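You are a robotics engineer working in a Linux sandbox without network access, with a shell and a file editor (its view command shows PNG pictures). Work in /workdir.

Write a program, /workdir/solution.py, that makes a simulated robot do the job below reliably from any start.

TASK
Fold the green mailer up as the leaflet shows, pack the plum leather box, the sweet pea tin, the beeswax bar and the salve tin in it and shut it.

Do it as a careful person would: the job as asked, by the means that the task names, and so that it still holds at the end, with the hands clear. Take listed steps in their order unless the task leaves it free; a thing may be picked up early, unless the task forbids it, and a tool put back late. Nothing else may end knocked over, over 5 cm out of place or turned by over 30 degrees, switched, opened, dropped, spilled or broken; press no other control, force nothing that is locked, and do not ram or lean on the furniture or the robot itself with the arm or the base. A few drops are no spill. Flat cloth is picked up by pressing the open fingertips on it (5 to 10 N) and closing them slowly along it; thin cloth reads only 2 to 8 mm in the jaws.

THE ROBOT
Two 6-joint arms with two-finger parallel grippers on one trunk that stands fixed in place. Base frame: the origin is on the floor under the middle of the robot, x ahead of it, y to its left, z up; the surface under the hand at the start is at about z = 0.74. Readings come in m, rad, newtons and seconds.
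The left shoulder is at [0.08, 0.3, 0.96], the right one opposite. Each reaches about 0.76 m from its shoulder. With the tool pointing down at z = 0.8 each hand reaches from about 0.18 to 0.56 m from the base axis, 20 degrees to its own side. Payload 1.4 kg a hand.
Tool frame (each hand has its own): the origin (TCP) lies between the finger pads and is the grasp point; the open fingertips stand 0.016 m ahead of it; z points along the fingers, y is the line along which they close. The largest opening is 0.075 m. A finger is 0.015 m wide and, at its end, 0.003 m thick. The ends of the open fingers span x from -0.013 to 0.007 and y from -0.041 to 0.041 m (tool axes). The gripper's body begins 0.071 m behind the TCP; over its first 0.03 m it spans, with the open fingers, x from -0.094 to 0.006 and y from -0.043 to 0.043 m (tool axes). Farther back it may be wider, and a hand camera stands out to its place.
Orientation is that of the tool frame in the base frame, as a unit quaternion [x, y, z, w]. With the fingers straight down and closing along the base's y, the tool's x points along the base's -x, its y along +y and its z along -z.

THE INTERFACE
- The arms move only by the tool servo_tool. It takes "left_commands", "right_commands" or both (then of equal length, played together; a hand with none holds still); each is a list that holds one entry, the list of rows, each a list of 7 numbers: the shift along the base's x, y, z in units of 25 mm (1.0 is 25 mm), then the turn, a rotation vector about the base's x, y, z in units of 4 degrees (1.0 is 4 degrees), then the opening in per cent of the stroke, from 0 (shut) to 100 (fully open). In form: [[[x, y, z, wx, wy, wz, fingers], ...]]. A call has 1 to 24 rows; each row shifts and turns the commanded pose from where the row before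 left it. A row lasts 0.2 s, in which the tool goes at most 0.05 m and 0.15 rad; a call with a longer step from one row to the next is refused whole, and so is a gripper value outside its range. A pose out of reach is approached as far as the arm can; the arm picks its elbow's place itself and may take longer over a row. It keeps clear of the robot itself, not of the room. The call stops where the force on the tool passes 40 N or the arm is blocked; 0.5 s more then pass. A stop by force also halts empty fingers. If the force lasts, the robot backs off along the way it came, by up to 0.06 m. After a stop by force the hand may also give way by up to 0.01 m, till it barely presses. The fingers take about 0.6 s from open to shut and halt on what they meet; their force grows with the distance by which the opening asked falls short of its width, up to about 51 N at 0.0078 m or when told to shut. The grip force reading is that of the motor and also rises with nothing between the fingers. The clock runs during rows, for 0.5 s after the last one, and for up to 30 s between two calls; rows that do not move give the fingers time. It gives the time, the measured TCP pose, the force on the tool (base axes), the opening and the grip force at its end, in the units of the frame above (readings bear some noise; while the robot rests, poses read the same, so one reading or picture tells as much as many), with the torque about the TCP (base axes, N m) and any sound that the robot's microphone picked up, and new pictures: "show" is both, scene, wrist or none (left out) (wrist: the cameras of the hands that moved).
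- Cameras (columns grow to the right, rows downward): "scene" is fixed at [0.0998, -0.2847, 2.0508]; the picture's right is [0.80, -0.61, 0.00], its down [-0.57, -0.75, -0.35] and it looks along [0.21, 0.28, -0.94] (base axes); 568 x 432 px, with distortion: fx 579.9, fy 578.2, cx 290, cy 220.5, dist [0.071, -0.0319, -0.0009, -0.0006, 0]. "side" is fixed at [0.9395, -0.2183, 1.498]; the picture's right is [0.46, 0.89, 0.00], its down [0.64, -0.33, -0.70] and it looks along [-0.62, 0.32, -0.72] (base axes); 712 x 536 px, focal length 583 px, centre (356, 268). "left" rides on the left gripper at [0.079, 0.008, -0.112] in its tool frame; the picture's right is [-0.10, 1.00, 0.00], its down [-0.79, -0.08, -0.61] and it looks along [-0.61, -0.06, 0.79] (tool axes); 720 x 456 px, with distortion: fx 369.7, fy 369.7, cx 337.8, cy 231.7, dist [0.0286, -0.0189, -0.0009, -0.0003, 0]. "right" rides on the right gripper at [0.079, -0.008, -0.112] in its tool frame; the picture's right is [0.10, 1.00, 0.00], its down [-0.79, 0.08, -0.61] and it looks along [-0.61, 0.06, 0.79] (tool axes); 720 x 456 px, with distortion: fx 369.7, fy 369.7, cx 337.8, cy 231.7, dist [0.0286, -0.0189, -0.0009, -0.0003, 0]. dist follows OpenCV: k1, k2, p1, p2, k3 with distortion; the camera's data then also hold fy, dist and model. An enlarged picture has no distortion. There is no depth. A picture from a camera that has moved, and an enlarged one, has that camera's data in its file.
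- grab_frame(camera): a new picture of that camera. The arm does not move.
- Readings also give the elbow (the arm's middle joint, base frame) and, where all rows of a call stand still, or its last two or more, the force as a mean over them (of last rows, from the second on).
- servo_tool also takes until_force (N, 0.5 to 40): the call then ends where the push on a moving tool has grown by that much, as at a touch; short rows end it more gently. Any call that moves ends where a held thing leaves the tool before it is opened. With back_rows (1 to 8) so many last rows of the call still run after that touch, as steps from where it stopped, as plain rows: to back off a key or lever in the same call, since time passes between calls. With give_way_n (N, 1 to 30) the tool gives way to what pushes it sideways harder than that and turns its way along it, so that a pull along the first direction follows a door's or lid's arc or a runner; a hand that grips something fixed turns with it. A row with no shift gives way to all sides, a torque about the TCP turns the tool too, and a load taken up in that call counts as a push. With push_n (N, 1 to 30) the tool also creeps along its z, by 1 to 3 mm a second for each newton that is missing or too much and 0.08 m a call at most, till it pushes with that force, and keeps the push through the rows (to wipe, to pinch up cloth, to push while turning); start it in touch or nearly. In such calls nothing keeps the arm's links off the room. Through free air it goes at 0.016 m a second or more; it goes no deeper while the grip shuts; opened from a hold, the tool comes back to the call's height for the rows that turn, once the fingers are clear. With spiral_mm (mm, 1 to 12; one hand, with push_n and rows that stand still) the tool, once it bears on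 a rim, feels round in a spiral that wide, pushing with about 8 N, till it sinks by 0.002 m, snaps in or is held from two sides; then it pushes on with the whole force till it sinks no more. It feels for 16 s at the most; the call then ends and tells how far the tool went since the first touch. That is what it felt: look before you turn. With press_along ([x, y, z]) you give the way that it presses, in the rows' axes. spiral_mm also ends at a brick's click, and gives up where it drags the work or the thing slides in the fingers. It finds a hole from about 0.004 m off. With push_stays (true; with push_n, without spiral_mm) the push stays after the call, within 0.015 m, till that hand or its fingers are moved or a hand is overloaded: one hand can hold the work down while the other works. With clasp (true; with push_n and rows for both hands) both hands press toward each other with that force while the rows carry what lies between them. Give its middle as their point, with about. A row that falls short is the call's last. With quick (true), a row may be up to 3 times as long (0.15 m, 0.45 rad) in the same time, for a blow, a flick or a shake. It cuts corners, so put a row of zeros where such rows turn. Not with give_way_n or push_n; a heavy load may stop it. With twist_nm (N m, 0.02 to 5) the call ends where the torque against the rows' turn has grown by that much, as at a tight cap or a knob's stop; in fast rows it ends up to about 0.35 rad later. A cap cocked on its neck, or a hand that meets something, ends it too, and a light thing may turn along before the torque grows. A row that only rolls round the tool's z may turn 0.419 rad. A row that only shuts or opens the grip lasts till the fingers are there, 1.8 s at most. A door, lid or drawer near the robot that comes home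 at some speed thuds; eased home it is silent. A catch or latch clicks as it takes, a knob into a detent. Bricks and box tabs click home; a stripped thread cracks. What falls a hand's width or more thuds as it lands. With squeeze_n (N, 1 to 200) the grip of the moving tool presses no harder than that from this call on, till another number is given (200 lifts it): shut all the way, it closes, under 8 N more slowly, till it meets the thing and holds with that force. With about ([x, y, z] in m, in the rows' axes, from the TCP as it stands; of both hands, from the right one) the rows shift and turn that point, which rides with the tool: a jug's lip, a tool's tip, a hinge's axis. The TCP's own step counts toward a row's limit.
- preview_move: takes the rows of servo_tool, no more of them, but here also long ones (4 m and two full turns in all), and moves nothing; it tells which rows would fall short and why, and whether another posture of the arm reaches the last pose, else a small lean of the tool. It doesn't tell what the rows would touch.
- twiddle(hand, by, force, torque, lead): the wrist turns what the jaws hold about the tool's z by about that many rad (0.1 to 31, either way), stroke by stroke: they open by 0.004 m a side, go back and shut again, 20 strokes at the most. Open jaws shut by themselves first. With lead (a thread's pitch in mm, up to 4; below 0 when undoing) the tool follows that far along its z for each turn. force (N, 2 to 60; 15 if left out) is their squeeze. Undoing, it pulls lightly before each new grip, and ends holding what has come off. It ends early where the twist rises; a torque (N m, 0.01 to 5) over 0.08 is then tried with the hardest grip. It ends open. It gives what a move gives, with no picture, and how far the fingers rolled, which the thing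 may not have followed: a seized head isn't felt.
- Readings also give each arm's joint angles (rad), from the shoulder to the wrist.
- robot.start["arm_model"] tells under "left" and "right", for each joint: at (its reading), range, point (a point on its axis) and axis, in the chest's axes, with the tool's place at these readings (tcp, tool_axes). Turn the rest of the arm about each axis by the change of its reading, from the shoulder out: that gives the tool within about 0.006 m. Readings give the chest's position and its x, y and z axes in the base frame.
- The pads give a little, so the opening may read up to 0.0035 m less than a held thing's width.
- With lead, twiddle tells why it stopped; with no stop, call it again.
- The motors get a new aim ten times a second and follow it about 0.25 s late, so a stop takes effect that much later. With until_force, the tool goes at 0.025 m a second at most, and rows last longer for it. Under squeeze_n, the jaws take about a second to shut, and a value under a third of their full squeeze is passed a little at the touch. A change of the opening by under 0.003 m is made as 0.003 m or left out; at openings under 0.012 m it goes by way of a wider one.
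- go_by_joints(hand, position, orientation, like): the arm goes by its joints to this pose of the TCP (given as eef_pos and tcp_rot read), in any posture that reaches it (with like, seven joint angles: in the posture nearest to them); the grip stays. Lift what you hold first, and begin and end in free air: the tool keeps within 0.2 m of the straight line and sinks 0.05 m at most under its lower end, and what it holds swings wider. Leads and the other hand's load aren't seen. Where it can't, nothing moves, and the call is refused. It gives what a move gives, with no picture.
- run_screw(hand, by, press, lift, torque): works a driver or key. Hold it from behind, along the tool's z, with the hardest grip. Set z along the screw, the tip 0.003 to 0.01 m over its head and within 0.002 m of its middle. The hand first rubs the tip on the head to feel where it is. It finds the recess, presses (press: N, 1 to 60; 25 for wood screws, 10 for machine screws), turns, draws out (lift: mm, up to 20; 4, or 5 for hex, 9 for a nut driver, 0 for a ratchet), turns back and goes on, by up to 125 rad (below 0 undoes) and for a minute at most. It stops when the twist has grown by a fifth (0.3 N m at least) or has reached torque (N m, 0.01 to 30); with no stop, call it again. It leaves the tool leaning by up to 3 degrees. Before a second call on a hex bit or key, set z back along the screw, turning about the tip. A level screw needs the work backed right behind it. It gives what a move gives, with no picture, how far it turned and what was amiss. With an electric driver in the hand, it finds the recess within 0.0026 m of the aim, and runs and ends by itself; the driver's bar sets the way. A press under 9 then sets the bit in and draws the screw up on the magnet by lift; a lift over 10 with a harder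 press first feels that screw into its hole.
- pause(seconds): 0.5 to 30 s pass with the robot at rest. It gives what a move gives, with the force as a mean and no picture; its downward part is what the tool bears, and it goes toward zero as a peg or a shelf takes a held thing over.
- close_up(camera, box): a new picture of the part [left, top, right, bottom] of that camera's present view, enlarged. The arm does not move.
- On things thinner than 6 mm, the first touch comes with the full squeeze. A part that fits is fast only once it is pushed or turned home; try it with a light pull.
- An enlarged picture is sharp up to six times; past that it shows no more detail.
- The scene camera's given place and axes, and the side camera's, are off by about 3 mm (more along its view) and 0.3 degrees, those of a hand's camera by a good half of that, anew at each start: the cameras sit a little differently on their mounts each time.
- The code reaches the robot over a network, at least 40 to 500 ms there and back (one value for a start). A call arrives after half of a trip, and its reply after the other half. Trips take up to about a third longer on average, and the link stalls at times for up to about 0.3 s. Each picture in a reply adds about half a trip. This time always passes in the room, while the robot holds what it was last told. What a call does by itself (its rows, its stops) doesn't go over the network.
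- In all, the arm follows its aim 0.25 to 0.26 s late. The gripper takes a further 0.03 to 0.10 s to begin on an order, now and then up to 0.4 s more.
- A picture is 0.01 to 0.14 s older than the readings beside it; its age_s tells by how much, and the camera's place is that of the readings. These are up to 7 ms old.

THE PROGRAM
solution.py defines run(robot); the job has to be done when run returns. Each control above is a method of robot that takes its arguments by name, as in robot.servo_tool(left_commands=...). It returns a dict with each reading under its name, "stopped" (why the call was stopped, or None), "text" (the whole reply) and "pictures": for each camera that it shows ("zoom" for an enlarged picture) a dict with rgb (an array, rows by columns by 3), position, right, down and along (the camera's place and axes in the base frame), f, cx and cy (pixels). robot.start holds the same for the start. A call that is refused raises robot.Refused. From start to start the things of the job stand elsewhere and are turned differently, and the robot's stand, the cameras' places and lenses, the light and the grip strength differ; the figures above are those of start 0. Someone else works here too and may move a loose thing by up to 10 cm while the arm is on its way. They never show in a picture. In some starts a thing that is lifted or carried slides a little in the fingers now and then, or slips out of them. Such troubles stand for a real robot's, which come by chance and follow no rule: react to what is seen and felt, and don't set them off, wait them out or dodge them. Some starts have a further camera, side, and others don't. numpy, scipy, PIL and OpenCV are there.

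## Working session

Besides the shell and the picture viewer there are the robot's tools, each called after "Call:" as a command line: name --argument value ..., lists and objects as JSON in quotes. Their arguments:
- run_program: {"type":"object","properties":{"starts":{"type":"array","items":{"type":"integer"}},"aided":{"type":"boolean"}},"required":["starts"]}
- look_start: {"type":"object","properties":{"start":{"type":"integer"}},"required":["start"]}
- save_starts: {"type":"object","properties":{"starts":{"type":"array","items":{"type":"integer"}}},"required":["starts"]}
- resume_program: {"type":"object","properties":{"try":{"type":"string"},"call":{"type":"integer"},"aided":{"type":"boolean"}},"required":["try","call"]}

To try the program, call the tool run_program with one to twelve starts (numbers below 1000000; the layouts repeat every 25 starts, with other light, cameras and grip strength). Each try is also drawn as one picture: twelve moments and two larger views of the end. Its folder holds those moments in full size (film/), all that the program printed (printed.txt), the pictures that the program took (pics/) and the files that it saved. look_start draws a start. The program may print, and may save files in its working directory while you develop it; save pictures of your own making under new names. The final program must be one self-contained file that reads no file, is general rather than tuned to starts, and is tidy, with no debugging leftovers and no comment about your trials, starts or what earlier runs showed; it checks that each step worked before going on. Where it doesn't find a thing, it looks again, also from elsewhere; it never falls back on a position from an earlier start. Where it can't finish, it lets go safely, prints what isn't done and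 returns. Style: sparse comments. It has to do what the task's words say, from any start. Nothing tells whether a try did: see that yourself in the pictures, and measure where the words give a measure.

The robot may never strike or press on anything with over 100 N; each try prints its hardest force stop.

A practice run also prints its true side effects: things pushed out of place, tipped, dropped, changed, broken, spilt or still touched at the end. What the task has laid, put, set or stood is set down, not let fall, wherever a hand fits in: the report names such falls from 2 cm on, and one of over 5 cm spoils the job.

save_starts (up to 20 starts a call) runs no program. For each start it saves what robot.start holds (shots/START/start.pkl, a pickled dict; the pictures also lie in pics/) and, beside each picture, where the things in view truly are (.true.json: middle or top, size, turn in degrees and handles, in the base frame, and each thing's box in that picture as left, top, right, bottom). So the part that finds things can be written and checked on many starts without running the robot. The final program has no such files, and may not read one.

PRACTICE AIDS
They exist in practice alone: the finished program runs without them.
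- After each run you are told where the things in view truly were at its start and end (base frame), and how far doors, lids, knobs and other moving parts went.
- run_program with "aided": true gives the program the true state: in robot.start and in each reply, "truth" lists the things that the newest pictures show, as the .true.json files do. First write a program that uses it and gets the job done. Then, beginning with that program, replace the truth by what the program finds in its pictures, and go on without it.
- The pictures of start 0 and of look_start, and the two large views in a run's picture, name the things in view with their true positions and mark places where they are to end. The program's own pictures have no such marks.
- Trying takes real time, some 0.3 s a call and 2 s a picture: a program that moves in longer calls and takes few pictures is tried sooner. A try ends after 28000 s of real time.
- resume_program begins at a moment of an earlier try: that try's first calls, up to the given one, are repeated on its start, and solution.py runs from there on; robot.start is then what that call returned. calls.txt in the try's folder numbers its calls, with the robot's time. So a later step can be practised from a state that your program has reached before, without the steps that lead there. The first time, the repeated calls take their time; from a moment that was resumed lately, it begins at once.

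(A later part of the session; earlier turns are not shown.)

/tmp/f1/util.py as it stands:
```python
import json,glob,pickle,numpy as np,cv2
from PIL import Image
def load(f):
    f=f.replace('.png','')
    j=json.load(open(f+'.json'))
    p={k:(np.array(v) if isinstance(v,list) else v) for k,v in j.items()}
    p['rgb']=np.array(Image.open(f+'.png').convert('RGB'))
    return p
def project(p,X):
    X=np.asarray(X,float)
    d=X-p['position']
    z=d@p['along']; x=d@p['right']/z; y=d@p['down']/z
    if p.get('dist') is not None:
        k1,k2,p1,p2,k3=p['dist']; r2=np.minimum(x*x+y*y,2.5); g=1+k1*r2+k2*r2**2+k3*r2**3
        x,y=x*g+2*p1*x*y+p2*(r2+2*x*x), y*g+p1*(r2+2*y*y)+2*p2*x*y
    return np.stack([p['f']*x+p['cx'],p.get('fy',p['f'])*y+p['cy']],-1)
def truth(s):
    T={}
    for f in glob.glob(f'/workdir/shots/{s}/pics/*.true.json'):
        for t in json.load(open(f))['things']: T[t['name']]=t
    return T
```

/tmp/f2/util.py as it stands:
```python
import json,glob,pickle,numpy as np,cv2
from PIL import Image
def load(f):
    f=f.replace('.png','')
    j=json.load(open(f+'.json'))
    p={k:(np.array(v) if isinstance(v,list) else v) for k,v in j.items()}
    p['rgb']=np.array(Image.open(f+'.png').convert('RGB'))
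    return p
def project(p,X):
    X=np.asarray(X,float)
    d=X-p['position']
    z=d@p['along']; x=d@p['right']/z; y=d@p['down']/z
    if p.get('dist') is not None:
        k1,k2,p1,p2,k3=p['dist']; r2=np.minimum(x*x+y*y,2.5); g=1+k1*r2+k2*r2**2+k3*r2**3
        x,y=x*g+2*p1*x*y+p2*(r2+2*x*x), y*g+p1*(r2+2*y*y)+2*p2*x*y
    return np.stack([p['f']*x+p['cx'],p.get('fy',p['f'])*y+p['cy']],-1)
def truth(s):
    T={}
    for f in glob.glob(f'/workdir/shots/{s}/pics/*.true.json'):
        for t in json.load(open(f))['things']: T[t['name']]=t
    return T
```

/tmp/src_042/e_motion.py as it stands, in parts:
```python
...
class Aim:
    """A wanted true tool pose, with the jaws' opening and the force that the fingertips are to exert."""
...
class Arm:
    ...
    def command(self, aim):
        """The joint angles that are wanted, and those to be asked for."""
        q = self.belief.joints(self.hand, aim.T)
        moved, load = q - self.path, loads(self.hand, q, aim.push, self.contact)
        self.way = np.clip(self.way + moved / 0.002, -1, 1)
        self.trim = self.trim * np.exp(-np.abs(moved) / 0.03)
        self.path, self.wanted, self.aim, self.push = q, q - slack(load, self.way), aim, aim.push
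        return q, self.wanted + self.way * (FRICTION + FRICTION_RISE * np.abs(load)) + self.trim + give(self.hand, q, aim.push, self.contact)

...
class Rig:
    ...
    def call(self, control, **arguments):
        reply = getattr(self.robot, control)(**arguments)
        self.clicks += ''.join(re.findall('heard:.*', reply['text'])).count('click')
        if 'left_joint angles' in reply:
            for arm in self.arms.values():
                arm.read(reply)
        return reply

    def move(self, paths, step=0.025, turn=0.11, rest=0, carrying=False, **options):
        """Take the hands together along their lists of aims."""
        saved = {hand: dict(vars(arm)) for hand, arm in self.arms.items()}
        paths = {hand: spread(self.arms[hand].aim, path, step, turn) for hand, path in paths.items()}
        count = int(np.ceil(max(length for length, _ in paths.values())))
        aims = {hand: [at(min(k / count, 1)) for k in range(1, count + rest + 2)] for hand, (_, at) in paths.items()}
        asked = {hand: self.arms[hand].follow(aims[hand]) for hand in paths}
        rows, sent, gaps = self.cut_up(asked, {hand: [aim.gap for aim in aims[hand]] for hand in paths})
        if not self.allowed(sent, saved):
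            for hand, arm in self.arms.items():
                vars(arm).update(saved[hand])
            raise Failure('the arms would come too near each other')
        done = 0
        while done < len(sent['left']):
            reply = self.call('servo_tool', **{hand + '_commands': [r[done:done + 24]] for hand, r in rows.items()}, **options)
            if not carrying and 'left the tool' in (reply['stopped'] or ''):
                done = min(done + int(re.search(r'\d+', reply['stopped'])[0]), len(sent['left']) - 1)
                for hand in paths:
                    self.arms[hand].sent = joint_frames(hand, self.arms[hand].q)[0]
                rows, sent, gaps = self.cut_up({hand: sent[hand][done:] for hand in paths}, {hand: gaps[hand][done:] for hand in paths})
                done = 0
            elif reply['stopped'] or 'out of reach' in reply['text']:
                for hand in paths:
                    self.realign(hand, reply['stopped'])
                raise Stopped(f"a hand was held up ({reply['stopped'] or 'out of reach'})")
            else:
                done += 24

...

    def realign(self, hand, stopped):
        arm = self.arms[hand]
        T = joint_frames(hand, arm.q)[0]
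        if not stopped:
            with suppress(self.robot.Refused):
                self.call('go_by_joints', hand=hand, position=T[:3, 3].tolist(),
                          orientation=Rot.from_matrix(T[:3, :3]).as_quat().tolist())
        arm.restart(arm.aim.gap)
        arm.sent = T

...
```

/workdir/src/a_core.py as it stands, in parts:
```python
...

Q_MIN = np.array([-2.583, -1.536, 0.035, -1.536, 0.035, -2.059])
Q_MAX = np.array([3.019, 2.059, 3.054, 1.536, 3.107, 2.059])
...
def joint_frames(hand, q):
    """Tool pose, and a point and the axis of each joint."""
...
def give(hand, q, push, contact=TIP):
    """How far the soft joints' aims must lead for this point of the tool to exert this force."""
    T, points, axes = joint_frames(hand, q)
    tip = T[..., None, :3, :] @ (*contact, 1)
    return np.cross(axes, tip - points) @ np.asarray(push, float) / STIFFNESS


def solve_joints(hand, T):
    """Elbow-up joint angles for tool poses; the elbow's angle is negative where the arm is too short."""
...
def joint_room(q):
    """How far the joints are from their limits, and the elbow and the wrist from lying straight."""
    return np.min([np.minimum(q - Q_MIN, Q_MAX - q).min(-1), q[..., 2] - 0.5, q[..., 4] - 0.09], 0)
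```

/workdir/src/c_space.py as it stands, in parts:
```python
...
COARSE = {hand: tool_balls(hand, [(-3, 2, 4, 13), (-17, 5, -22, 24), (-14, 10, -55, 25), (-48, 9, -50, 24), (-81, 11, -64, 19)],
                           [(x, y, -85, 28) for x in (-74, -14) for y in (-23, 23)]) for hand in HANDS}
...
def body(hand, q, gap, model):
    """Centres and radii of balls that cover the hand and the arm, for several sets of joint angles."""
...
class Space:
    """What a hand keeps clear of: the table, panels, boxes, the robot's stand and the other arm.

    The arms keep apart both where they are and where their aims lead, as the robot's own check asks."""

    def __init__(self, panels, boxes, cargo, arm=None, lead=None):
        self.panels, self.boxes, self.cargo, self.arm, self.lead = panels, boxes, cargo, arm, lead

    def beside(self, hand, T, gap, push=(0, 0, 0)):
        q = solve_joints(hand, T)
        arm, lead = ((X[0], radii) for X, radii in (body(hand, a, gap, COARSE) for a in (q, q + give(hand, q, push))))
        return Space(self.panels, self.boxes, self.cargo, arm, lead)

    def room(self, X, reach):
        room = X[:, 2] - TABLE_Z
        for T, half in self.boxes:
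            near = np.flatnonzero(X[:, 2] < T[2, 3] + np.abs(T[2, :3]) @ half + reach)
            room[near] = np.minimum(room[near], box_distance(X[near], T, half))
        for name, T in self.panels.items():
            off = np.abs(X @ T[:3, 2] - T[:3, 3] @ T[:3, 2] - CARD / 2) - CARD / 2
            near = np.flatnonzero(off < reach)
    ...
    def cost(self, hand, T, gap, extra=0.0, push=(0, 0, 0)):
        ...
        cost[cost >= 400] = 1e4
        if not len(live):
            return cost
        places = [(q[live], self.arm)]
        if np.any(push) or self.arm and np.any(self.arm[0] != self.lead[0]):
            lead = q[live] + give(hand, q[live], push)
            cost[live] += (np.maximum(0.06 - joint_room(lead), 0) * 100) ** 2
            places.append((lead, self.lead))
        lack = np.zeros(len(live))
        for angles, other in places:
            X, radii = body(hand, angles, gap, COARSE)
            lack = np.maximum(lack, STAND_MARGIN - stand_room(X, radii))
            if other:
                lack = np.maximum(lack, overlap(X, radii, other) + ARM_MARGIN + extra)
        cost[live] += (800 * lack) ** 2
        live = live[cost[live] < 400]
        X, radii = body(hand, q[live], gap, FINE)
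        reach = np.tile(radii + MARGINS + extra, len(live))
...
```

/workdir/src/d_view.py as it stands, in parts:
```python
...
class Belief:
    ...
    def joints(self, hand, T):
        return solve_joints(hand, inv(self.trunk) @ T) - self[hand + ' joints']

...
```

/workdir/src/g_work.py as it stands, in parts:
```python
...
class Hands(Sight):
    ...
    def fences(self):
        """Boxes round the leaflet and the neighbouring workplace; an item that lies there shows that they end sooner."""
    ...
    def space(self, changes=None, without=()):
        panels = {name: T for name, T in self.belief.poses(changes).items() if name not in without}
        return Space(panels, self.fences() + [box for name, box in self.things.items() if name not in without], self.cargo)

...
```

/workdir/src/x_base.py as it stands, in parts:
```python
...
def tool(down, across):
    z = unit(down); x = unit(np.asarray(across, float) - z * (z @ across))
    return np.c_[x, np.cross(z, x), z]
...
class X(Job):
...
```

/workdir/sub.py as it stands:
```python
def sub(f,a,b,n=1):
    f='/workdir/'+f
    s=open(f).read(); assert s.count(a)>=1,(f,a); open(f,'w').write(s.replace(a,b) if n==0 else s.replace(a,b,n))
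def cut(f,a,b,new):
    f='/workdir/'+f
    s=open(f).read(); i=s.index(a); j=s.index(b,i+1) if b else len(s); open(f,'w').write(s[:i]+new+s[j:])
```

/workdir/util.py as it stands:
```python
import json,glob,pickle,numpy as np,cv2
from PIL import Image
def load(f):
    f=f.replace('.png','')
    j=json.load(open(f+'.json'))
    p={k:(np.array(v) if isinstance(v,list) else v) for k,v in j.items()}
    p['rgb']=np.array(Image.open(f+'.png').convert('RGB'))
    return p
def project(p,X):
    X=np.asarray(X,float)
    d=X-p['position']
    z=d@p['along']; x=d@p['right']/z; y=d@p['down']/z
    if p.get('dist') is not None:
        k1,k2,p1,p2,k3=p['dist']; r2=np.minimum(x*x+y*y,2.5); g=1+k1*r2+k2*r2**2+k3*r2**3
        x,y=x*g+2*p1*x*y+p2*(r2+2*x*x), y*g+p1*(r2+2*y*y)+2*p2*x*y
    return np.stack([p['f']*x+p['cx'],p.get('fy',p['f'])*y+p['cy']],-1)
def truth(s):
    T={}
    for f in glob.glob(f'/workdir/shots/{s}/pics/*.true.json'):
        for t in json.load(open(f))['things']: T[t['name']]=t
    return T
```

```bash
cd /workdir; for r in 031 033 035 037; do for d in runs/${r}_*; do echo == $d; grep -n -E "MID|LOOK" $d/log.txt | grep -E "back:" | head -7 | cut -c1-160; done; done 2>/dev/null | head -70; cat dry.py
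```

```text
== runs/031_start2
38:   MID 34 58s dM [1.2, -5.3] -0.1  Lbe:17 back:66(0)
44:   LOOK [1004, 920] 42 65s dM [0.7, -3.6] 0.0  Lbe:16 back:25
52:   LOOK [129, 112] 47 84s dM [0.5, -2.9] -0.1  Lbe:16 back:25
56:   MID 51 94s dM [0.5, -2.9] -0.1  Lbe:-16(16) Lwing:1(-0) Rbe:-15(0) Rfe:1 back:145(25) lid:5(0)
58:   LOOK [765, 694] 56 100s dM [0.8, -3.0] -0.2  Lbe:-3 Lwing:1 Rbe:-8 Rfe:1 back:76 lid:1
66:   LOOK [126, 110] 61 118s dM [1.0, -2.8] -0.3  Lbe:-3 Lwing:1 Rbe:-8 Rfe:1 back:76 lid:1
69:   MID 64 124s dM [1.0, -2.8] -0.3  Lbe:-18(-3) Lwing:1 Rbe:-18(-8) Rfe:1? back:146(76) lid:1
== runs/031_start22
38:   MID 34 63s dM [-0.7, 0.4] -1.3  Rbe:17(19) back:65(0) front:1
44:   LOOK [1001, 900] 42 72s dM [-1.5, -2.3] -0.4  Rbe:18 back:25 front:1
52:   LOOK [137, 120] 47 90s dM [-1.2, -2.5] 0.6  Rbe:18 back:25? front:1?
56:   MID 51 102s dM [-1.2, -2.5] 0.6  Lbe:-14(0) Lfe:1 Rbe:-14(18) Rwing:1(-1) back:144(25) front:1? lid:5(-0)
58:   LOOK [842, 784] 56 106s dM [-0.9, -1.1] 0.4  Lbe:-8 Lfe:1 Rbe:-2 Rwing:1 back:77 front:1? lid:1
65:   LOOK [166, 147] 61 125s dM [-1.3, -1.1] 0.6  Lbe:-8 Lfe:1 Rbe:-2 Rwing:1 back:77 front:1? lid:1
68:   MID 64 132s dM [-1.3, -1.1] 0.6  Lbe:-19(-8) Lfe:1? Rbe:-18(-3) Rwing:1 back:146(76) front:1? lid:1
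== runs/031_start5
40:   MID 36 55s dM [-0.7, -0.4] 0.2  Lbe:16 back:63(-0) lid:-1
46:   LOOK [1036, 930] 44 62s dM [0.2, 1.3] 0.6  Lbe:17 back:24 lid:-1
54:   LOOK [68, 62] 49 79s dM [-0.7, 1.3] 0.7  Lbe:17 Lwing:1 back:24 lid:-1
58:   MID 53 88s dM [-0.7, 1.3] 0.7  Lbe:-9(17) Lwing:1 Rbe:-9(0) Rfe:1 back:142(23) lid:4(-1)
60:   LOOK [801, 752] 58 93s dM [0.2, 1.3] 0.0  Lbe:-2 Lwing:1 Rbe:-4 Rfe:1 back:72 lid:1
65:   LOOK [176, 158] 60 100s dM [0.1, 1.6] 0.1  Lbe:-2 Lwing:1 Rbe:-4 Rfe:1 back:72 lid:1
68:   MID 63 106s dM [0.1, 1.6] 0.1  Lbe:-12(-3) Lwing:1 Rbe:-12(-4) Rfe:1 back:144(73) lid:1
== runs/033_start22
3:   LOOK [98, 94] 156 302s dM [0.4, -0.4] -0.2  Lbe:-10 Lfe:1 Rbe:78? Rfe:82? Router:14 Rtop:18 Rwing:1? back:83 front:90 lid:1?
8:   MID 162 313s dM [0.4, -0.4] -0.2  Lbe:-10 Lfe:1 Rbe:94(78) Rfe:90(82) Rinner:19(0) Router:88(14) Rtop:69(18) Rwing:1 back:79(82) front:90 lid:1?
11:   MID 165 316s dM [0.4, -0.4] -0.2  Lbe:-10? Lfe:1 Rbe:92(78) Rfe:90(82) Rinner:51(0) Router:88(14) Rtop:62(18) Rwing:1 back:80(82) front:90 lid:1?
14:   MID 168 319s dM [0.4, -0.4] -0.2  Lbe:-10? Lfe:1 Rbe:89(78) Rfe:90(82) Rinner:72(0) Router:88(14) Rtop:62(18) Rwing:1 back:81(82) front:90 lid:1?
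17:   MID 171 322s dM [0.4, -0.4] -0.2  Lbe:-10? Lfe:1 Rbe:89(78) Rfe:90(82) Rinner:95(0) Router:89(14) Rtop:59(18) Rwing:1 back:81 front:90 lid:1?
20:   MID 174 325s dM [0.4, -0.4] -0.2  Lbe:-10? Lfe:1 Rbe:90(78) Rfe:90(82) Rinner:111(0) Router:90(14) Rtop:60(18) Rwing:1 back:82 front:90 lid:1?
24:   MID 176 329s dM [0.4, 0.6] -0.2  Lbe:-10? Lfe:1 Rbe:90(78) Rfe:90(82) Rinner:113(0) Router:90(14) Rtop:60(18) Rwing:1 back:83 front:90 lid:1?
== runs/035_start22
4:   LOOK [68, 64] 157 305s dM [0.1, -0.3] -0.2  Lbe:-10? Lfe:1 Rbe:78 Rfe:82 Router:14 Rtop:18 Rwing:1 back:83 front:90 lid:1
7:   MID 160 310s dM [0.0, -0.0] 0.0  Lbe:-10? Lfe:1 Rbe:77 Rfe:82 Router:11(14) Rtop:18 Rwing:1 back:90(83) front:90 lid:1
11:   LOOK [812, 719] 167 316s dM [-0.6, -0.9] -0.2  Lbe:-10? Lfe:1 Rbe:77 Rfe:82 Router:11 Rtop:18 Rwing:1 back:90 front:90 lid:1
15:   LOOK [123, 116] 170 331s dM [-0.5, 0.3] -0.2  Lbe:-10? Lfe:1 Rbe:77 Rfe:83 Router:11 Rtop:18 Rwing:1 back:90 front:90 lid:1
18:   MID 173 336s dM [0.0, -0.0] 0.0  Lbe:-10? Lfe:164(1) Rbe:77 Rfe:83 Router:11 Rtop:18 Rwing:1 back:90 front:90 lid:1?
21:   LOOK [772, 688] 178 339s dM [-0.5, 0.2] -0.2  Lbe:-10 Lfe:89 Rbe:77 Rfe:83 Router:11 Rtop:18 Rwing:1 back:90? front:90? lid:1?
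24:   LOOK [96, 79] 180 348s dM [0.5, -0.2] 0.1  Lbe:-10 Lfe:89? Rbe:77 Rfe:83 Router:11 Rtop:18 Rwing:1 back:90? front:90 lid:1?
== runs/037_start22
1:   MID 242 384s dM [8.0, -0.7] -3.0  Lbe:90(88) Lfe:90 Linner:110(12) Louter:90(50) Ltop:70(36) Rbe:78 Rfe:78(83) Router:11 Rtop:18? Rwing:1 back:90? front:90
3:   MID 244 442s dM [0.0, 0.0] 0.0  Lbe:90 Lfe:90 Linner:110 Louter:90 Ltop:70 Rbe:78 Rfe:78 Router:11 Rtop:18? Rwing:1 back:90? front:90? lid:1?
5:   MID 246 445s dM [0.0, 0.0] 0.0  Lbe:90 Lfe:90 Linner:109 Louter:90 Ltop:71 Rbe:78 Rfe:78 Router:11 Rtop:18? Rwing:1 back:90? front:90? lid:1?
8:   MID 248 448s dM [0.0, 0.0] 0.0  Lbe:90 Lfe:90 Linner:100(110) Louter:90 Ltop:80(70) Rbe:78 Rfe:78 Router:11 Rtop:18 Rwing:1 back:90? front:90? lid:1?
10:   MID 250 450s dM [0.0, 0.0] 0.0  Lbe:90 Lfe:90 Linner:100(110) Louter:90 Ltop:81(70) Rbe:78 Rfe:78 Router:11 Rtop:18 Rwing:1 back:90? front:90? lid:1?
12:   MID 252 453s dM [0.0, 0.0] 0.0  Lbe:90 Lfe:90 Linner:89(110) Louter:90 Ltop:92(70) Rbe:78 Rfe:78 Router:11 Rtop:18 Rwing:1 back:90? front:90? lid:1?
14:   MID 255 456s dM [0.0, 0.0] 0.0  Lbe:90 Lfe:90 Linner:89(110) Louter:90 Ltop:91(70) Rbe:78 Rfe:78 Router:11 Rtop:18 Rwing:1 back:90? front:90? lid:1?
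"""kinematic dry run of the job"""
import sys,glob,pickle,json,time,io,os
os.environ['OMP_NUM_THREADS']=os.environ['OPENBLAS_NUM_THREADS']='1'
from util import load,truth,Image
for _f in sorted(glob.glob('/workdir/src/[a-w]_*.py')): exec(compile(open(_f).read(),_f,'exec'))
exec(compile(open('/workdir/src/x_base.py').read().replace("open('log.txt', 'w')","sys.stdout"),'x_base','exec'))
_d=open('/workdir/dev.py').read(); exec(_d[_d.index('def true_M'):])
VERB=[0]
def log(*a):
    if VERB[0]: print(*a)
class Fake:
    class Refused(Exception): pass
    def __init__(s,st): s.start=pickle.load(open(f'/workdir/shots/{st}/start.pkl','rb'))
class Dry(X):
    noise=0; width=.04; hist=()
    def move(s,paths,step=.025,turn=.11,rest=0,**k):
        P={h:spread(s.arms[h].aim,p,step,turn) for h,p in paths.items()}
        s.t+=.2*(np.ceil(max(l for l,_ in P.values()))+rest+1)+.8
        for h,(l,at) in P.items():
            a=s.arms[h]; was=a.aim.gap; a.aim=at(1); a.path=s.belief.joints(h,a.aim.T); a.push=a.aim.push; a.q=a.wanted=a.path-slack(loads(h,a.path,a.push),a.way); a.sent=joint_frames(h,a.q)[0]
            a.gap=a.aim.gap or (a.gap if was==0 else {SQUEEZE:.06,CARRY:s.width,35:.009,40:.002}.get(k.get('squeeze_n'),0))
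            if k.get('squeeze_n')==6: s.clicks+=2; a.gap=.009
    def look(s,cameras=None,folds=()):
        s.t+=.4
        if s.noise and cameras is None: s.belief.x[s.belief.at['place']]+=s.rng.normal(0,s.noise,3)*(1,1,6)
        for name, T in s.packed.items(): s.things[name] = s.belief.M @ T, ITEMS[name].half
        return [],np.array([50.,50.])
    def carry(s,plan,name): s.width=plan.width; super().carry(plan,name)
    def report(s): pass
    def refind(s,*a): pass
    def watch_for_items(s,*a): pass
    def check_contents(s): s.arrange(PARKED); s.checked=True
    def settle(s,*a,**k): pass
    def checkpoint(s,n): pass
    def let_go(s):
        if s.grip in('front','ears') and not s.belief.locked and not s.handing: put(s,front=43)
        super().let_go()
    handing=False
    def hold(s,*a):
        s.handing=True; super().hold(*a); s.handing=False
    def announce(s,what):
        log('STEP',what,round(s.t),s.belief['place']*(1,1,57.3),f'cpu {time.process_time():.0f}')
        s.hist+=(what,)
        if what==s.until: raise SystemExit
    until=None
    def trouble(s,f):
        s.hist+=('!! '+repr(f),); log(traceback.format_exc()[-600:] if not isinstance(f,Failure) else repr(f))
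def mk(st=None,P=None,seed=0,**ang):
    w=Dry(Fake(16 if st is None else st)); M=true_M(st) if P is None else pose(rot(EZ,rad(P[2])),(P[0],P[1],.74))
    w.belief.set('place',(*M[:2,3],heading(M)),.001); w.rng=np.random.default_rng(seed)
    w.home=M[:3,3]; w.edge=w.outline()[:,0].min()-.015
    if st is not None:
        for n,t in truth(st).items():
            if n in ITEM_NAMES: w.things[n]=pose(rot(EZ,rad(t['yaw'])),t['centre']),np.array(t['size'])/2
    w.move({h:[PARKED[h]] for h in HANDS}); put(w,**ang); return w
def put(w,**ang):
    for k,v in ang.items(): w.belief.set(LONG.get(k,k),rad(v),.01)
def ck(f):
    return Dry.restore(None,f)
def pic(w,views=((180,50),(-90,25),(-35,30)),hands=None,state=None,size=.7,text=''):
    H=hands or [(h,a.aim.T,a.aim.gap) for h,a in w.arms.items()]
    return [draw(w.belief.poses(state),H,w.M[:3,3]+.08*EZ,az=az+deg(heading(w.M)),el=el,size=size,boxes=list(w.things.values()),text=text) for az,el in views]
if __name__=='__main__':
    VERB[0]=int(sys.argv[2]) if len(sys.argv)>2 else 0
    for st in eval(sys.argv[1]):
        w=mk(st); w.noise=float(sys.argv[3]) if len(sys.argv)>3 else 0; c=time.process_time()
        if len(w.things)<4: print(st,'missing',set(ITEMS)-set(w.things)); w.packed={n:pose(p=ITEMS[n].place+.011*EZ) for n in ITEMS if n not in w.things}; w.things.update({n:(pose(p=(2,0,0)),ITEMS[n].half) for n in w.packed})
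        so=sys.stdout
        r=w.work()
        print(st,r,f't={w.t:.0f} cpu={time.process_time()-c:.0f}',[h for k,h in enumerate(w.hist) if h.startswith(('!!','move')) or h in w.hist[:k]],flush=True)
```

```bash
cd /workdir; for d in 031_start2 031_start22 031_start5 029_start16; do echo == $d; sed -n 45,72p runs/$d/log.txt | cut -c1-170 | grep -v CHECKP | head -18; done; ls runs/031_start22; grep -n -A14 "def plan_back\|def fold_back" runs/031_start22/solution.py | head -60
```

```text
== 031_start2
   plan left 48 2 53.6 [ -22. -194.   18.]
   steer right 77.0052438960856
43 77s l [171, 148, 26] e[-14, 9, -5] F[-9, -4, 2] g0 r [-30, -234, 71] e[-6, -42, 38] F[-4, -2, 0] g70  
44 80s l [182, 137, 32] e[-3, -1, -4] F[-3, 0, 1] g0 r [-27, -192, 30] e[-2, 0, -3] F[-4, -2, 1] g70  
45 81s r [-26, -191, 10] e[-1, 1, -2] F[0, 0, 2] g70  
46 84s r [-26, -190, 4] e[-1, 2, 1] F[-3, -2, 22] g70  
   LOOK [129, 112] 47 84s dM [0.5, -2.9] -0.1  Lbe:16 back:25
48 86s l [196, 114, 32] e[-2, 2, -4] F[8, 4, -4] g0  
49 92s l [11, 72, 69] e[-9, 4, 37] F[-5, 2, 6] g0  
50 94s l [8, 73, 49] e[-12, 3, 18] F[-1, 4, 26] g0  
   MID 51 94s dM [0.5, -2.9] -0.1  Lbe:-16(16) Lwing:1(-0) Rbe:-15(0) Rfe:1 back:145(25) lid:5(0)
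52 100s l [124, 117, 102] e[-3, 1, -7] F[5, 2, -3] g0  
   LOOK [765, 694] 56 100s dM [0.8, -3.0] -0.2  Lbe:-3 Lwing:1 Rbe:-8 Rfe:1 back:76 lid:1
   plan left 15 11 30.5 [ -23. -193.   18.]
   plan right 0 0 34.7 [-22. 194.  18.]
57 107s r [-27, -191, 32] e[-1, 0, 0] F[0, 0, -2] g70  
58 114s l [-26, 192, 32] e[-1, 0, -1] F[4, -1, -2] g70 r [114, -104, 106] e[0, 1, -3] F[-9, -1, 1] g0  
59 115s l [-27, 191, 10] e[-2, -1, -2] F[0, 1, 2] g70  
== 031_start22
   steer left 65.5369001126076
   plan right 40 0 53.6 [-22. 194.  18.]
43 84s l [-30, 204, 50] e[-5, 11, 17] F[-5, 2, 1] g70 r [161, -147, 46] e[0, -1, 8] F[2, -2, 1] g0  
44 86s l [-26, 193, 31] e[-1, 1, -2] F[-4, 2, 1] g70 r [159, -145, 34] e[-2, 2, -5] F[-3, 1, 2] g0  
45 87s l [-25, 193, 9] e[0, 1, -3] F[1, 1, 2] g70  
46 90s l [-26, 192, 5] e[0, 0, 3] F[-2, 2, 22] g70  
   LOOK [137, 120] 47 90s dM [-1.2, -2.5] 0.6  Rbe:18 back:25? front:1?
48 94s r [198, -113, 35] e[2, -1, -5] F[3, -1, 0] g0  
49 100s r [11, -72, 67] e[-8, -4, 36] F[-6, -2, 4] g0  
50 102s r [10, -72, 49] e[-10, -2, 18] F[-2, -3, 25] g0  
   MID 51 102s dM [-1.2, -2.5] 0.6  Lbe:-14(0) Lfe:1 Rbe:-14(18) Rwing:1(-1) back:144(25) front:1? lid:5(-0)
52 106s r [129, -125, 116] e[-1, -1, -1] F[8, -1, -2] g0  
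   LOOK [842, 784] 56 106s dM [-0.9, -1.1] 0.4  Lbe:-8 Lfe:1 Rbe:-2 Rwing:1 back:77 front:1? lid:1
   plan left 1 0 34.1 [ -22. -194.   18.]
57 114s l [-24, 194, 33] e[-1, 0, 0] F[-2, 0, -2] g70  
58 121s l [114, 104, 112] e[0, -1, 2] F[-7, 0, 0] g0 r [-25, -192, 30] e[0, 1, -3] F[-3, -1, 1] g70  
59 122s r [-27, -191, 10] e[-2, 1, -2] F[0, 0, 1] g70  
60 125s r [-27, -190, 6] e[-2, 2, 3] F[-1, -2, 24] g70  
== 031_start5
40 62s l [62, 141, 68] e[0, 1, -2] F[4, -2, -1] g75  
   LOOK [1036, 930] 44 62s dM [0.2, 1.3] 0.6  Lbe:17 back:24 lid:-1
   plan left 35 0 53.6 [ -22. -194.   18.]
   steer right 124.85865271069068
45 72s l [203, 146, 38] e[3, 6, -4] F[-11, -1, 2] g0 r [-57, -209, 84] e[-33, -16, 52] F[-5, 1, 0] g70  
46 75s l [202, 137, 45] e[3, -1, 0] F[2, 0, 1] g0 r [-26, -191, 32] e[-1, 1, -1] F[-6, 1, 1] g70  
47 76s r [-26, -192, 10] e[-1, 0, -2] F[-2, 1, 1] g70  
48 79s r [-26, -190, 5] e[0, 1, 2] F[-1, 1, 22] g70  
   LOOK [68, 62] 49 79s dM [-0.7, 1.3] 0.7  Lbe:17 Lwing:1 back:24 lid:-1
50 81s l [196, 115, 30] e[-1, 3, -5] F[-2, 2, 3] g0  
51 86s l [17, 69, 66] e[-3, 1, 34] F[-7, 3, 4] g0  
52 88s l [16, 70, 48] e[-4, 0, 16] F[0, 2, 24] g0  
   MID 53 88s dM [-0.7, 1.3] 0.7  Lbe:-9(17) Lwing:1 Rbe:-9(0) Rfe:1 back:142(23) lid:4(-1)
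54 93s l [142, 80, 105] e[-3, -2, -4] F[9, 0, -3] g0  
   LOOK [801, 752] 58 93s dM [0.2, 1.3] 0.0  Lbe:-2 Lwing:1 Rbe:-4 Rfe:1 back:72 lid:1
   plan left 3 0 37.2 [ -22. -194.   18.]
   plan right 26 0 41.2 [-22. 194.  18.]
59 100s l [116, 107, 97] e[0, 1, -1] F[-4, -1, 1] g0  
== 029_start16
   steer left 161.75431774500984
   plan right 29 0 23.9 [-22. 194.  18.]
43 72s r [-79, -346, 176] e[-2, -1, 2] F[2, 1, 2] g40  
44 78s l [-34, 195, 46] e[-9, 3, 13] F[-5, 0, 0] g69 r [194, -138, 45] e[-4, -6, 0] F[-9, 0, 2] g0  
45 80s l [-27, 193, 30] e[-2, 1, -3] F[-5, -1, 1] g69 r [200, -132, 44] e[2, -1, -2] F[-8, 0, 3] g0  
46 81s l [-27, 193, 10] e[-2, 1, -2] F[0, 0, 2] g69  
47 83s l [-27, 191, 4] e[-2, -1, 2] F[-3, 1, 22] g69  
   LOOK [118, 105] 48 83s dM [3.4, 1.1] 1.2  Rbe:18 Rwing:1 back:25
49 85s r [194, -113, 35] e[-2, -1, -3] F[1, -1, -3] g0  
50 91s r [13, -70, 63] e[1, -1, 43] F[2, -2, 4] g0  
51 92s r [23, -62, 46] e[10, 8, 25] F[3, -3, 13] g0  
52 94s r [21, -61, 44] e[9, 8, 23] F[1, -2, 16] g0  
   MID 53 94s dM [3.4, 1.1] 1.2  Lbe:-16(0) Lfe:1 Rbe:-17(19) Rwing:1 back:144(25) lid:6(-0)
      force right [ -2.2   1.1 -13.3] ff [-2.  0. -8.]
54 98s r [112, -128, 128] e[1, -2, -4] F[-2, 1, 1] g0  
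   LOOK [849, 680] 58 98s dM [1.7, 0.1] 0.2  Lbe:-6(-2) Lfe:1 Rbe:-2(18) Rwing:1 back:144?(77) lid:1
   hoist left front 55 439 (1, 16)
   hoist right front 55 0 (-1, 48)
calls.txt
ck_Lbe.pkl
ck_Lfe.pkl
ck_Rbe.pkl
ck_Rfe.pkl
ck_back.pkl
ck_backhoist.pkl
ck_backpry.pkl
ck_fronthoist.pkl
ck_frontpry.pkl
ck_grip.pkl
ck_leftflap.pkl
ck_leftside.pkl
ck_raise.pkl
ck_rightflap.pkl
ck_rightside.pkl
ck_survey.pkl
data.pkl
film.png
log.txt
printed.txt
solution.py
1616:def plan_back(x,h):
1617-    s=SIDE[h]; A=[*steps(x.belief.angles['back']-1,118,12),124,128,131,140,150]; S=[{'back':a} for a in A]
1618-    return x.plan_push(h,('back',h+' wing','lid','tuck'),[mm(np.interp(a,(85,118,124,131),(200,180,160,121)),s*np.interp(a,(50,90,131),(112,102,70)),0) for a in A],S,(OTHER[h]+' outer',OTHER[h]+' inner'),16)
1619-def s_push(x):
1620-    x.push(best_plan((plan_back(x,h) for h in HANDS),'lid',40))
1621-    after(x,'back','lid','left back ear','right back ear'); x.checkpoint('back')
1622-def s_front(x):
1623-    x.belief.set('left front ear',rad(15),.01); x.belief.set('right front ear',rad(15),.01)
1624-    for a in (55,48,41):
1625-        P=[p for p in (x.plan_hoist(h,'front',a) for h in HANDS) if p and p.cost<30]
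1626-        if P: break
1627-    x.belief.set('left front ear',0,.01); x.belief.set('right front ear',0,.01)
1628-    h=pry_ear(x,'front',[p.hand for p in P])
1629-    p=best_plan((x.plan_hoist(h,'front',b) for b in (a,a-7,a-14)),'ear',40)
1630-    x.hoist(p); x.belief.set('front',rad(a-4),rad(6)); after(x,'front',h+' front ear'); x.checkpoint('fronthoist')
```

```bash
cd /workdir; cat t1b.py | head -40; cat util.py | head -30; sed -n 36,48p runs/042_start0/log.txt | cut -c1-200; ls runs/042_start0/pics | sed -n 20,50p | tr '\n' ' '; sed -n 36,42p runs/042_start0/calls.txt | cut -c1-200
```

```text
from dry import *
W=Image.new('RGB',(5*330,5*330))
for st in range(25):
    w=Dry(Fake(st)); M=true_M(st); p=w.robot.start['pictures']['scene']; v=View('scene',p,None); w.belief.aim(v)
    xs=np.linspace(.66,0,330); ys=np.linspace(-.1,-.76,330)
    P=np.stack(np.broadcast_arrays(M[0,3]+xs[:,None]-.06,M[1,3]+ys[None],.74),-1).reshape(-1,3)
    uv=v.project(P).reshape(330,330,2).astype(np.float32)
    img=cv2.remap(np.ascontiguousarray(p['rgb']),uv[...,0],uv[...,1],cv2.INTER_CUBIC)
    for x in (.1,.2,.3,.4): cv2.line(img,(0,int((.6-x)*500)),(330,int((.6-x)*500)),(0,0,255),1)
    for y in (.3,.4,.5): cv2.line(img,(int((y-.1)*500),0),(int((y-.1)*500),330),(0,0,255),1)
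    cv2.putText(img,str(st),(3,14),0,.5,(255,255,0),1)
    W.paste(Image.fromarray(img),(st%5*330,st//5*330))
W.save('pics/a.png')
import json,glob,pickle,numpy as np,cv2
from PIL import Image
def load(f):
    f=f.replace('.png','')
    j=json.load(open(f+'.json'))
    p={k:(np.array(v) if isinstance(v,list) else v) for k,v in j.items()}
    p['rgb']=np.array(Image.open(f+'.png').convert('RGB'))
    return p
def project(p,X):
    X=np.asarray(X,float)
    d=X-p['position']
    z=d@p['along']; x=d@p['right']/z; y=d@p['down']/z
    if p.get('dist') is not None:
        k1,k2,p1,p2,k3=p['dist']; r2=np.minimum(x*x+y*y,2.5); g=1+k1*r2+k2*r2**2+k3*r2**3
        x,y=x*g+2*p1*x*y+p2*(r2+2*x*x), y*g+p1*(r2+2*y*y)+2*p2*x*y
    return np.stack([p['f']*x+p['cx'],p.get('fy',p['f'])*y+p['cy']],-1)
def truth(s):
    T={}
    for f in glob.glob(f'/workdir/shots/{s}/pics/*.true.json'):
        for t in json.load(open(f))['things']: T[t['name']]=t
    return T
27 53s l [98, 134, 23] e[-2, 1, -2] F[1, 2, 1] g74  
28 54s l [98, 134, 24] e[-1, 1, -1] F[2, 0, -2] g74  
29 56s l [98, 134, 9] e[-2, 1, -2] F[0, 1, 3] g74  
30 57s l [98, 134, 2] e[-2, 1, -1] F[1, 0, 5] g74  
31 59s l [98, 134, 2] e[-2, 1, -1] F[0, 1, 6] g60  
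32 65s l [210, 59, 22] e[-4, 7, 1] F[-1, 0, 4] g60  
33 68s l [210, 56, 19] e[-2, 3, -1] F[-5, 0, 4] g60  
   MID 34 68s dM [69.3, -25.6] -24.5 tilt2 Lbe:18 Lfe:1(52) Louter:1 Ltop:1 back:31(0)
      force left [ 1.2 -0.6 -2.9] ff [ 0.   0.  -1.3]
35 70s l [210, 56, 19] e[-2, 4, -2] F[-3, 0, 4] g60  
36 71s l [216, 52, 24] e[3, 0, 3] F[-2, 1, 4] g75  
37 73s l [184, 65, 70] e[0, 1, 0] F[4, -2, -2] g75  
   LOOK [1016, 905] 41 73s dM [-1.5, 2.0] 0.4  Lbe:18 Lfe:1(46) Ltop:1 back:21
011_right.png 016_left.json 016_left.png 023_zoom.json 023_zoom.png 025_zoom.json 025_zoom.png 026_zoom.json 026_zoom.png 027_left.json 027_left.png 028_right.json 028_right.png 032_left.json 032_left.png 043_zoom.json 043_zoom.png 048_zoom.json 048_zoom.png 049_zoom.json 049_zoom.png 050_left.json 050_left.png 051_right.json 051_right.png 056_right.json 056_right.png 062_zoom.json 062_zoom.png 065_zoom.json 065_zoom.png 36 71.1 s servo_tool
37 72.8 s servo_tool
38 73.0 s close_up
39 73.4 s close_up
40 73.7 s grab_frame
41 74.0 s grab_frame
42 87.1 s servo_tool
```

```bash
cd /workdir; grep -A32 "STEP.*fold the .* side 1" runs/042_start23/log.txt | cut -c1-210 | grep -v CHECKP | head -64
```

```text
STEP 15 fold the right side 1 place [0.394 0.038 0.838] left ears
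   across right 0 0.7 (((0.012), (0.0)), -1, (32, 42, 0.6944444444444445))
202 375s r [13, -271, 72] e[-4, -1, -2] F[4, 0, -2] g52  
   LOOK [106, 100] 203 375s dM [3.2, -1.4] 0.2  Lbe:83 Lfe:89 Linner:1? Ltop:1 Lwing:1 Rbe:87? Rfe:87? Rinner:0(6) Router:51?(19) Rtop:16(10) Rwing:-1? back:88 front:86 lid:1 tuck:-1?
204 377s r [15, -272, 45] e[-2, -2, -2] F[0, 0, 3] g52  
205 378s r [14, -271, 36] e[-2, -1, -3] F[0, -1, 3] g52  
206 383s r [8, -99, 54] e[-4, 6, -1] F[-1, -1, 5] g53  
   MID 207 383s dM [3.2, -1.4] 0.2  Lbe:83 Lfe:89 Linner:1? Ltop:1 Lwing:1 Rbe:89 Rfe:90(88) Rinner:16(6) Router:88(19) Rtop:98(10) Rwing:-1 back:88 front:86 lid:1 tuck:-1?
      force right [ 0.2 -1.3 -4.2] ff [-0.   0.  -4.6]
208 385s r [8, -102, 29] e[-4, 2, 8] F[-7, -6, 14] g22  
   MID 209 385s dM [3.2, -1.4] 0.2  Lbe:83 Lfe:89 Linner:1? Ltop:1? Lwing:1 Rbe:90 Rfe:90(88) Rinner:67(6) Router:89(19) Rtop:96(10) Rwing:-1? back:88 front:86? lid:1? tuck:-1?
      force right [ 3.8  0.5 -5.5] ff [ 0.   0.  -1.1]
210 387s r [8, -103, 28] e[-4, 2, 8] F[-8, -5, 14] g21  
   MID 211 387s dM [3.2, -1.4] 0.2  Lbe:83 Lfe:89 Linner:1? Ltop:1? Lwing:1 Rbe:90 Rfe:90(88) Rinner:71(6) Router:90(19) Rtop:92(10) Rwing:-1? back:88 front:86? lid:1? tuck:-1?
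213 391s r [14, -96, 16] e[1, 7, 2] F[-2, 1, 24] g26  
   MID 214 391s dM [3.2, -1.4] 0.2  Lbe:83 Lfe:88 Linner:1? Ltop:1? Lwing:1 Rbe:90 Rfe:90(88) Rinner:73(6) Router:89(19) Rtop:91(10) Rwing:-1? back:88 front:86? lid:1? tuck:-1?
215 393s r [14, -101, 20] e[2, 2, -1] F[2, 1, -5] g25  
216 395s r [13, -106, 22] e[1, -3, 0] F[0, -1, -3] g8  
   MID 217 395s dM [3.2, -1.4] 0.2 tilt1 Lbe:83 Lfe:88 Linner:1? Louter:1 Ltop:1? Lwing:1 Rbe:90 Rfe:90(88) Rinner:108(6) Router:90(19) Rtop:73(10) Rwing:-1? back:88 front:86? lid:1? tuck:-1?
219 399s r [11, -101, 12] e[-1, 5, -2] F[0, 4, 30] g9  ['heard: click, click']
   MID 220 399s dM [3.2, -1.4] 0.2  Lbe:82(84) Lfe:88(90) Linner:1? Louter:1 Ltop:1? Lwing:1 Rbe:90 Rfe:90(88) Rinner:92(6) Router:90(19) Rtop:88(10) Rwing:-1? back:88 front:86? lid:1? tuck:-1?
222 401s r [14, -104, 16] e[2, 2, 2] F[-5, 0, 17] g9  
223 403s l [1, 68, 98] e[1, 0, -3] F[-1, 0, -3] g66  
   LOOK [530, 412] 227 403s dM [2.2, -1.2] 0.1  Lbe:82 Lfe:88 Linner:1? Louter:1 Ltop:1? Lwing:1 Rbe:90 Rfe:90(87) Rinner:92 Router:90 Rtop:89 Rwing:-1? back:88 front:86? tuck:-1?
STEP 16 lift the left side 1 place [0.395 0.038 0.875] right side
   across left 3 8.9 (((0.016), 0), 1, (-8, -24, 8.88888888888889))
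228 412s l [-11, 230, 37] e[-1, 1, -1] F[-5, 0, 1] g61  
   LOOK [122, 112] 229 412s dM [2.5, -1.1] 0.1  Lbe:82? Lfe:88? Linner:1 Louter:1 Ltop:1 Lwing:1? Rbe:90 Rfe:90(87) Rinner:92 Router:90 Rtop:89 Rwing:-1? back:88 front:86 tuck:-1?
230 414s l [-12, 230, 11] e[-1, 1, -1] F[1, 0, 2] g61  
231 416s l [-13, 230, 3] e[-3, 1, -1] F[0, 0, 7] g61  
232 417s l [-12, 219, 3] e[-2, 0, -1] F[-4, 5, 4] g61  
--
STEP 17 fold the left side 1 place [0.395 0.038 1.111] right side
   across left 0 0.7 (((-0.012), (0.0)), 1, (-32, -42, 0.6944444444444445))
240 432s l [15, 269, 72] e[-1, -1, -2] F[-1, -2, 1] g52  
   LOOK [105, 98] 241 432s dM [3.2, -1.7] -0.2  Lbe:85? Lfe:88? Linner:2(7) Louter:18 Ltop:17(11) Rbe:90 Rfe:90(87) Rinner:91 Router:90 Rtop:89 Rwing:-1 back:88 front:86 tuck:-1?
242 434s l [14, 268, 44] e[-2, -1, -3] F[0, 0, 2] g52  
243 435s l [14, 268, 37] e[-2, -1, -2] F[-1, -1, 3] g52  
244 440s l [14, 97, 58] e[2, -8, 3] F[0, 1, 6] g54  
   MID 245 440s dM [3.2, -1.7] -0.2  Lbe:89(85) Lfe:89 Linner:18(7) Louter:86(19) Ltop:92(11) Rbe:90? Rfe:90(87) Rinner:91 Router:90 Rtop:89 Rwing:-1 back:88 front:86 tuck:-1?
      force left [ 0.3  1.1 -4.2] ff [ 0.   0.  -4.6]
246 442s l [12, 100, 30] e[0, -4, 9] F[-9, 3, 17] g22  
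   MID 247 442s dM [3.2, -1.7] -0.2  Lbe:90(85) Lfe:90 Linner:66(7) Louter:89(19) Ltop:96(11) Rbe:90? Rfe:90(87) Rinner:91 Router:90 Rtop:89 Rwing:-1? back:88? front:86? tuck:-1?
      force left [ 5.5 -0.6 -8.5] ff [ 0.   0.  -1.1]
248 444s l [12, 100, 30] e[0, -5, 9] F[-8, 3, 16] g21  
   MID 249 444s dM [3.2, -1.7] -0.2  Lbe:90(85) Lfe:90 Linner:72(7) Louter:90(19) Ltop:91(11) Rbe:90? Rfe:90(87) Rinner:91 Router:90 Rtop:89 Rwing:-1? back:88? front:86? tuck:-1?
251 448s l [21, 95, 20] e[8, -5, 5] F[-2, 2, 24] g26  
   MID 252 448s dM [4.2, -1.7] -0.2  Lbe:90(85) Lfe:90 Linner:74(7) Louter:89(19) Ltop:90(11) Rbe:90? Rfe:90(87) Rinner:91 Router:90 Rtop:89 Rwing:-1? back:88 front:86? tuck:-1?
253 450s l [16, 98, 22] e[4, -2, 1] F[2, 0, -5] g25  
254 452s l [16, 103, 23] e[3, 3, 2] F[0, 2, -4] g9  
   MID 255 452s dM [3.2, -1.7] -0.2 tilt1 Lbe:90(85) Lfe:90 Linner:108(7) Louter:90(19) Ltop:72(11) Rbe:90? Rfe:90(87) Rinner:91 Router:90 Rtop:90 Rwing:-1? back:88 front:86? tuck:-1?
257 456s l [17, 102, 15] e[4, -1, 1] F[1, -2, 28] g10  ['heard: click, click']
   MID 258 456s dM [3.2, -1.7] -0.2  Lbe:90(85) Lfe:90 Linner:90(7) Louter:90(19) Ltop:91(11) Rbe:90? Rfe:90(87) Rinner:91 Router:90 Rtop:90 Rwing:-1? back:88 front:86? tuck:-1?
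260 458s l [18, 101, 18] e[6, -2, 3] F[-1, 1, 17] g9  
261 459s r [12, -108, 14] e[1, -3, 0] F[-4, -1, 8] g9  
262 460s r [12, -106, 14] e[1, -1, 0] F[-2, 0, 5] g33  
263 462s r [11, -107, 89] e[0, -2, 0] F[1, 1, -3] g33  
   LOOK [448, 314] 267 462s dM [3.0, -0.9] -0.3  Lbe:90(82) Lfe:90 Linner:90 Louter:90 Ltop:91 Rbe:90? Rfe:90(84) Rinner:90 Router:90 Rtop:89 Rwing:-1 back:89 front:86?(89) tuck:-1?
STEP 18 centre the box 1 place [0.394 0.037 1.286] left side
   slide left [3. 0. 0. 0. 0.]
268 471s r [-94, -336, 172] e[-3, -1, -1] F[0, 1, -2] g41  
269 473s l [33, 71, 16] e[3, 4, 1] F[-4, 4, 4] g9  
270 475s l [36, 68, 19] e[6, 1, 4] F[1, 2, 17] g9  
```

```bash
cd /workdir; cat sub.py; cat > e1.py <<'EOF'
from sub import *
f='src/c_space.py'
sub(f,'''    The arms keep apart both where they are and where their aims lead, as the robot's own check asks."""

    def __init__(self, panels, boxes, cargo, arm=None, lead=None):
        self.panels, self.boxes, self.cargo, self.arm, self.lead = panels, boxes, cargo, arm, lead

    def beside(self, hand, T, gap, push=(0, 0, 0)):
        q = solve_joints(hand, T)
        arm, lead = ((X[0], radii) for X, radii in (body(hand, a, gap, COARSE) for a in (q, q + give(hand, q, push))))
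        return Space(self.panels, self.boxes, self.cargo, arm, lead)
''','''    The arms keep apart both where they are and where their motors' aims lead, as the robot's own check asks."""

    def __init__(self, motors, panels, boxes, cargo, arm=None, lead=None):
        self.motors, self.panels, self.boxes, self.cargo, self.arm, self.lead = motors, panels, boxes, cargo, arm, lead

    def beside(self, hand, T, gap, push=(0, 0, 0)):
        q = solve_joints(hand, T)
        arm, lead = ((X[0], radii) for X, radii in (body(hand, a, gap, COARSE) for a in (q, self.motors(hand, T) + give(hand, q, push))))
        return Space(self.motors, self.panels, self.boxes, self.cargo, arm, lead)
''')
cut(f,'''        q = solve_joints(hand, T)
        cost = (np.maximum(0.16''','''        lack = np.zeros(len(live))''','''        q, lead = solve_joints(hand, T), self.motors(hand, T)
        cost = (np.maximum(0.115 - joint_room(lead), 0) * 110) ** 2
        live = np.flatnonzero(cost < 400)
        cost[cost >= 400] = 1e4
        if not len(live):
            return cost
        lead = lead[live] + give(hand, q[live], push)
        cost[live] += (np.maximum(0.04 - joint_room(lead), 0) * 100) ** 2
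''')
sub(f,"for angles, other in places:","for angles, other in ((q[live], self.arm), (lead, self.lead)):")
sub('src/a_core.py','Q_MIN = np.array([-2.583, -1.536, 0.035,','Q_MIN = np.array([-2.583, -1.536, 0.3,')
f='src/g_work.py'
sub(f,"return Space(panels, self.fences()","return Space(self.belief.joints, panels, self.fences()")
f='src/e_motion.py'
sub(f,'''        q = self.belief.joints(self.hand, aim.T)
        moved,''','''        free = self.belief.joints(self.hand, aim.T)
        q = np.clip(free, Q_MIN + 0.02, Q_MAX - 0.02)
        if np.any(q != free):
            aim = Aim(self.belief.tool(self.hand, q), aim.gap, aim.push)
        moved,''')
sub(f,"self.realign(hand, reply['stopped'])","self.realign(hand)")
sub(f,'''    def realign(self, hand, stopped):
        arm = self.arms[hand]
        T = joint_frames(hand, arm.q)[0]
        if not stopped:
            with suppress(self.robot.Refused):
                self.call('go_by_joints', hand=hand, position=T[:3, 3].tolist(),
                          orientation=Rot.from_matrix(T[:3, :3]).as_quat().tolist())
''','''    def realign(self, hand):
        """Make the place where a hand has stopped its commanded one."""
        arm = self.arms[hand]
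        T = joint_frames(hand, arm.q)[0]
        with suppress(self.robot.Refused):
            self.call('go_by_joints', hand=hand, position=T[:3, 3].tolist(), orientation=Rot.from_matrix(T[:3, :3]).as_quat().tolist())
''')
EOF
python3 e1.py; sed -n '/def cost/,/return cost$/p' src/c_space.py | head -30; grep -h -i "go_by_joints" runs/04*/calls.txt | head -3;  grep -h -B1 -A4 -E "force|blocked" runs/042*/log.txt | grep -E "^[0-9]+ .*(stopped|blocked|passed|at row|force)" | cut -c1-200 | head
```

```text
def sub(f,a,b,n=1):
    f='/workdir/'+f
    s=open(f).read(); assert s.count(a)>=1,(f,a); open(f,'w').write(s.replace(a,b) if n==0 else s.replace(a,b,n))
def cut(f,a,b,new):
    f='/workdir/'+f
    s=open(f).read(); i=s.index(a); j=s.index(b,i+1) if b else len(s); open(f,'w').write(s[:i]+new+s[j:])
    def cost(self, hand, T, gap, extra=0.0, push=(0, 0, 0)):
        """Roughly the square, in mm, of how much room is missing at each tool pose; over TIGHT is too little."""
        q, lead = solve_joints(hand, T), self.motors(hand, T)
        cost = (np.maximum(0.115 - joint_room(lead), 0) * 110) ** 2
        live = np.flatnonzero(cost < 400)
        cost[cost >= 400] = 1e4
        if not len(live):
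            return cost
163 320.5 s go_by_joints
143 271s l [-11, 72, 100] e[-36, -2, -9] F[-4, 0, -1] g65 stopped in row 15 (left hand): the arm was blocked; the commanded pose is now the measured ['stops so far: 1']
```

```bash
cd /workdir; grep -n "motors" src/c_space.py | head; grep -n "def realign" -A8 src/e_motion.py; grep -n "Q_MIN = " src/a_core.py
```

```text
75:    The arms keep apart both where they are and where their motors' aims lead, as the robot's own check asks."""
77:    def __init__(self, motors, panels, boxes, cargo, arm=None, lead=None):
78:        self.motors, self.panels, self.boxes, self.cargo, self.arm, self.lead = motors, panels, boxes, cargo, arm, lead
82:        arm, lead = ((X[0], radii) for X, radii in (body(hand, a, gap, COARSE) for a in (q, self.motors(hand, T) + give(hand, q, push))))
83:        return Space(self.motors, self.panels, self.boxes, self.cargo, arm, lead)
114:        q, lead = solve_joints(hand, T), self.motors(hand, T)
179:    def realign(self, hand):
180-        """Make the place where a hand has stopped its commanded one."""
181-        arm = self.arms[hand]
182-        T = joint_frames(hand, arm.q)[0]
183-        with suppress(self.robot.Refused):
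184-            self.call('go_by_joints', hand=hand, position=T[:3, 3].tolist(), orientation=Rot.from_matrix(T[:3, :3]).as_quat().tolist())
185-        arm.restart(arm.aim.gap)
186-        arm.sent = T
187-
87:Q_MIN = np.array([-2.583, -1.536, 0.3, -1.536, 0.035, -2.059])
```

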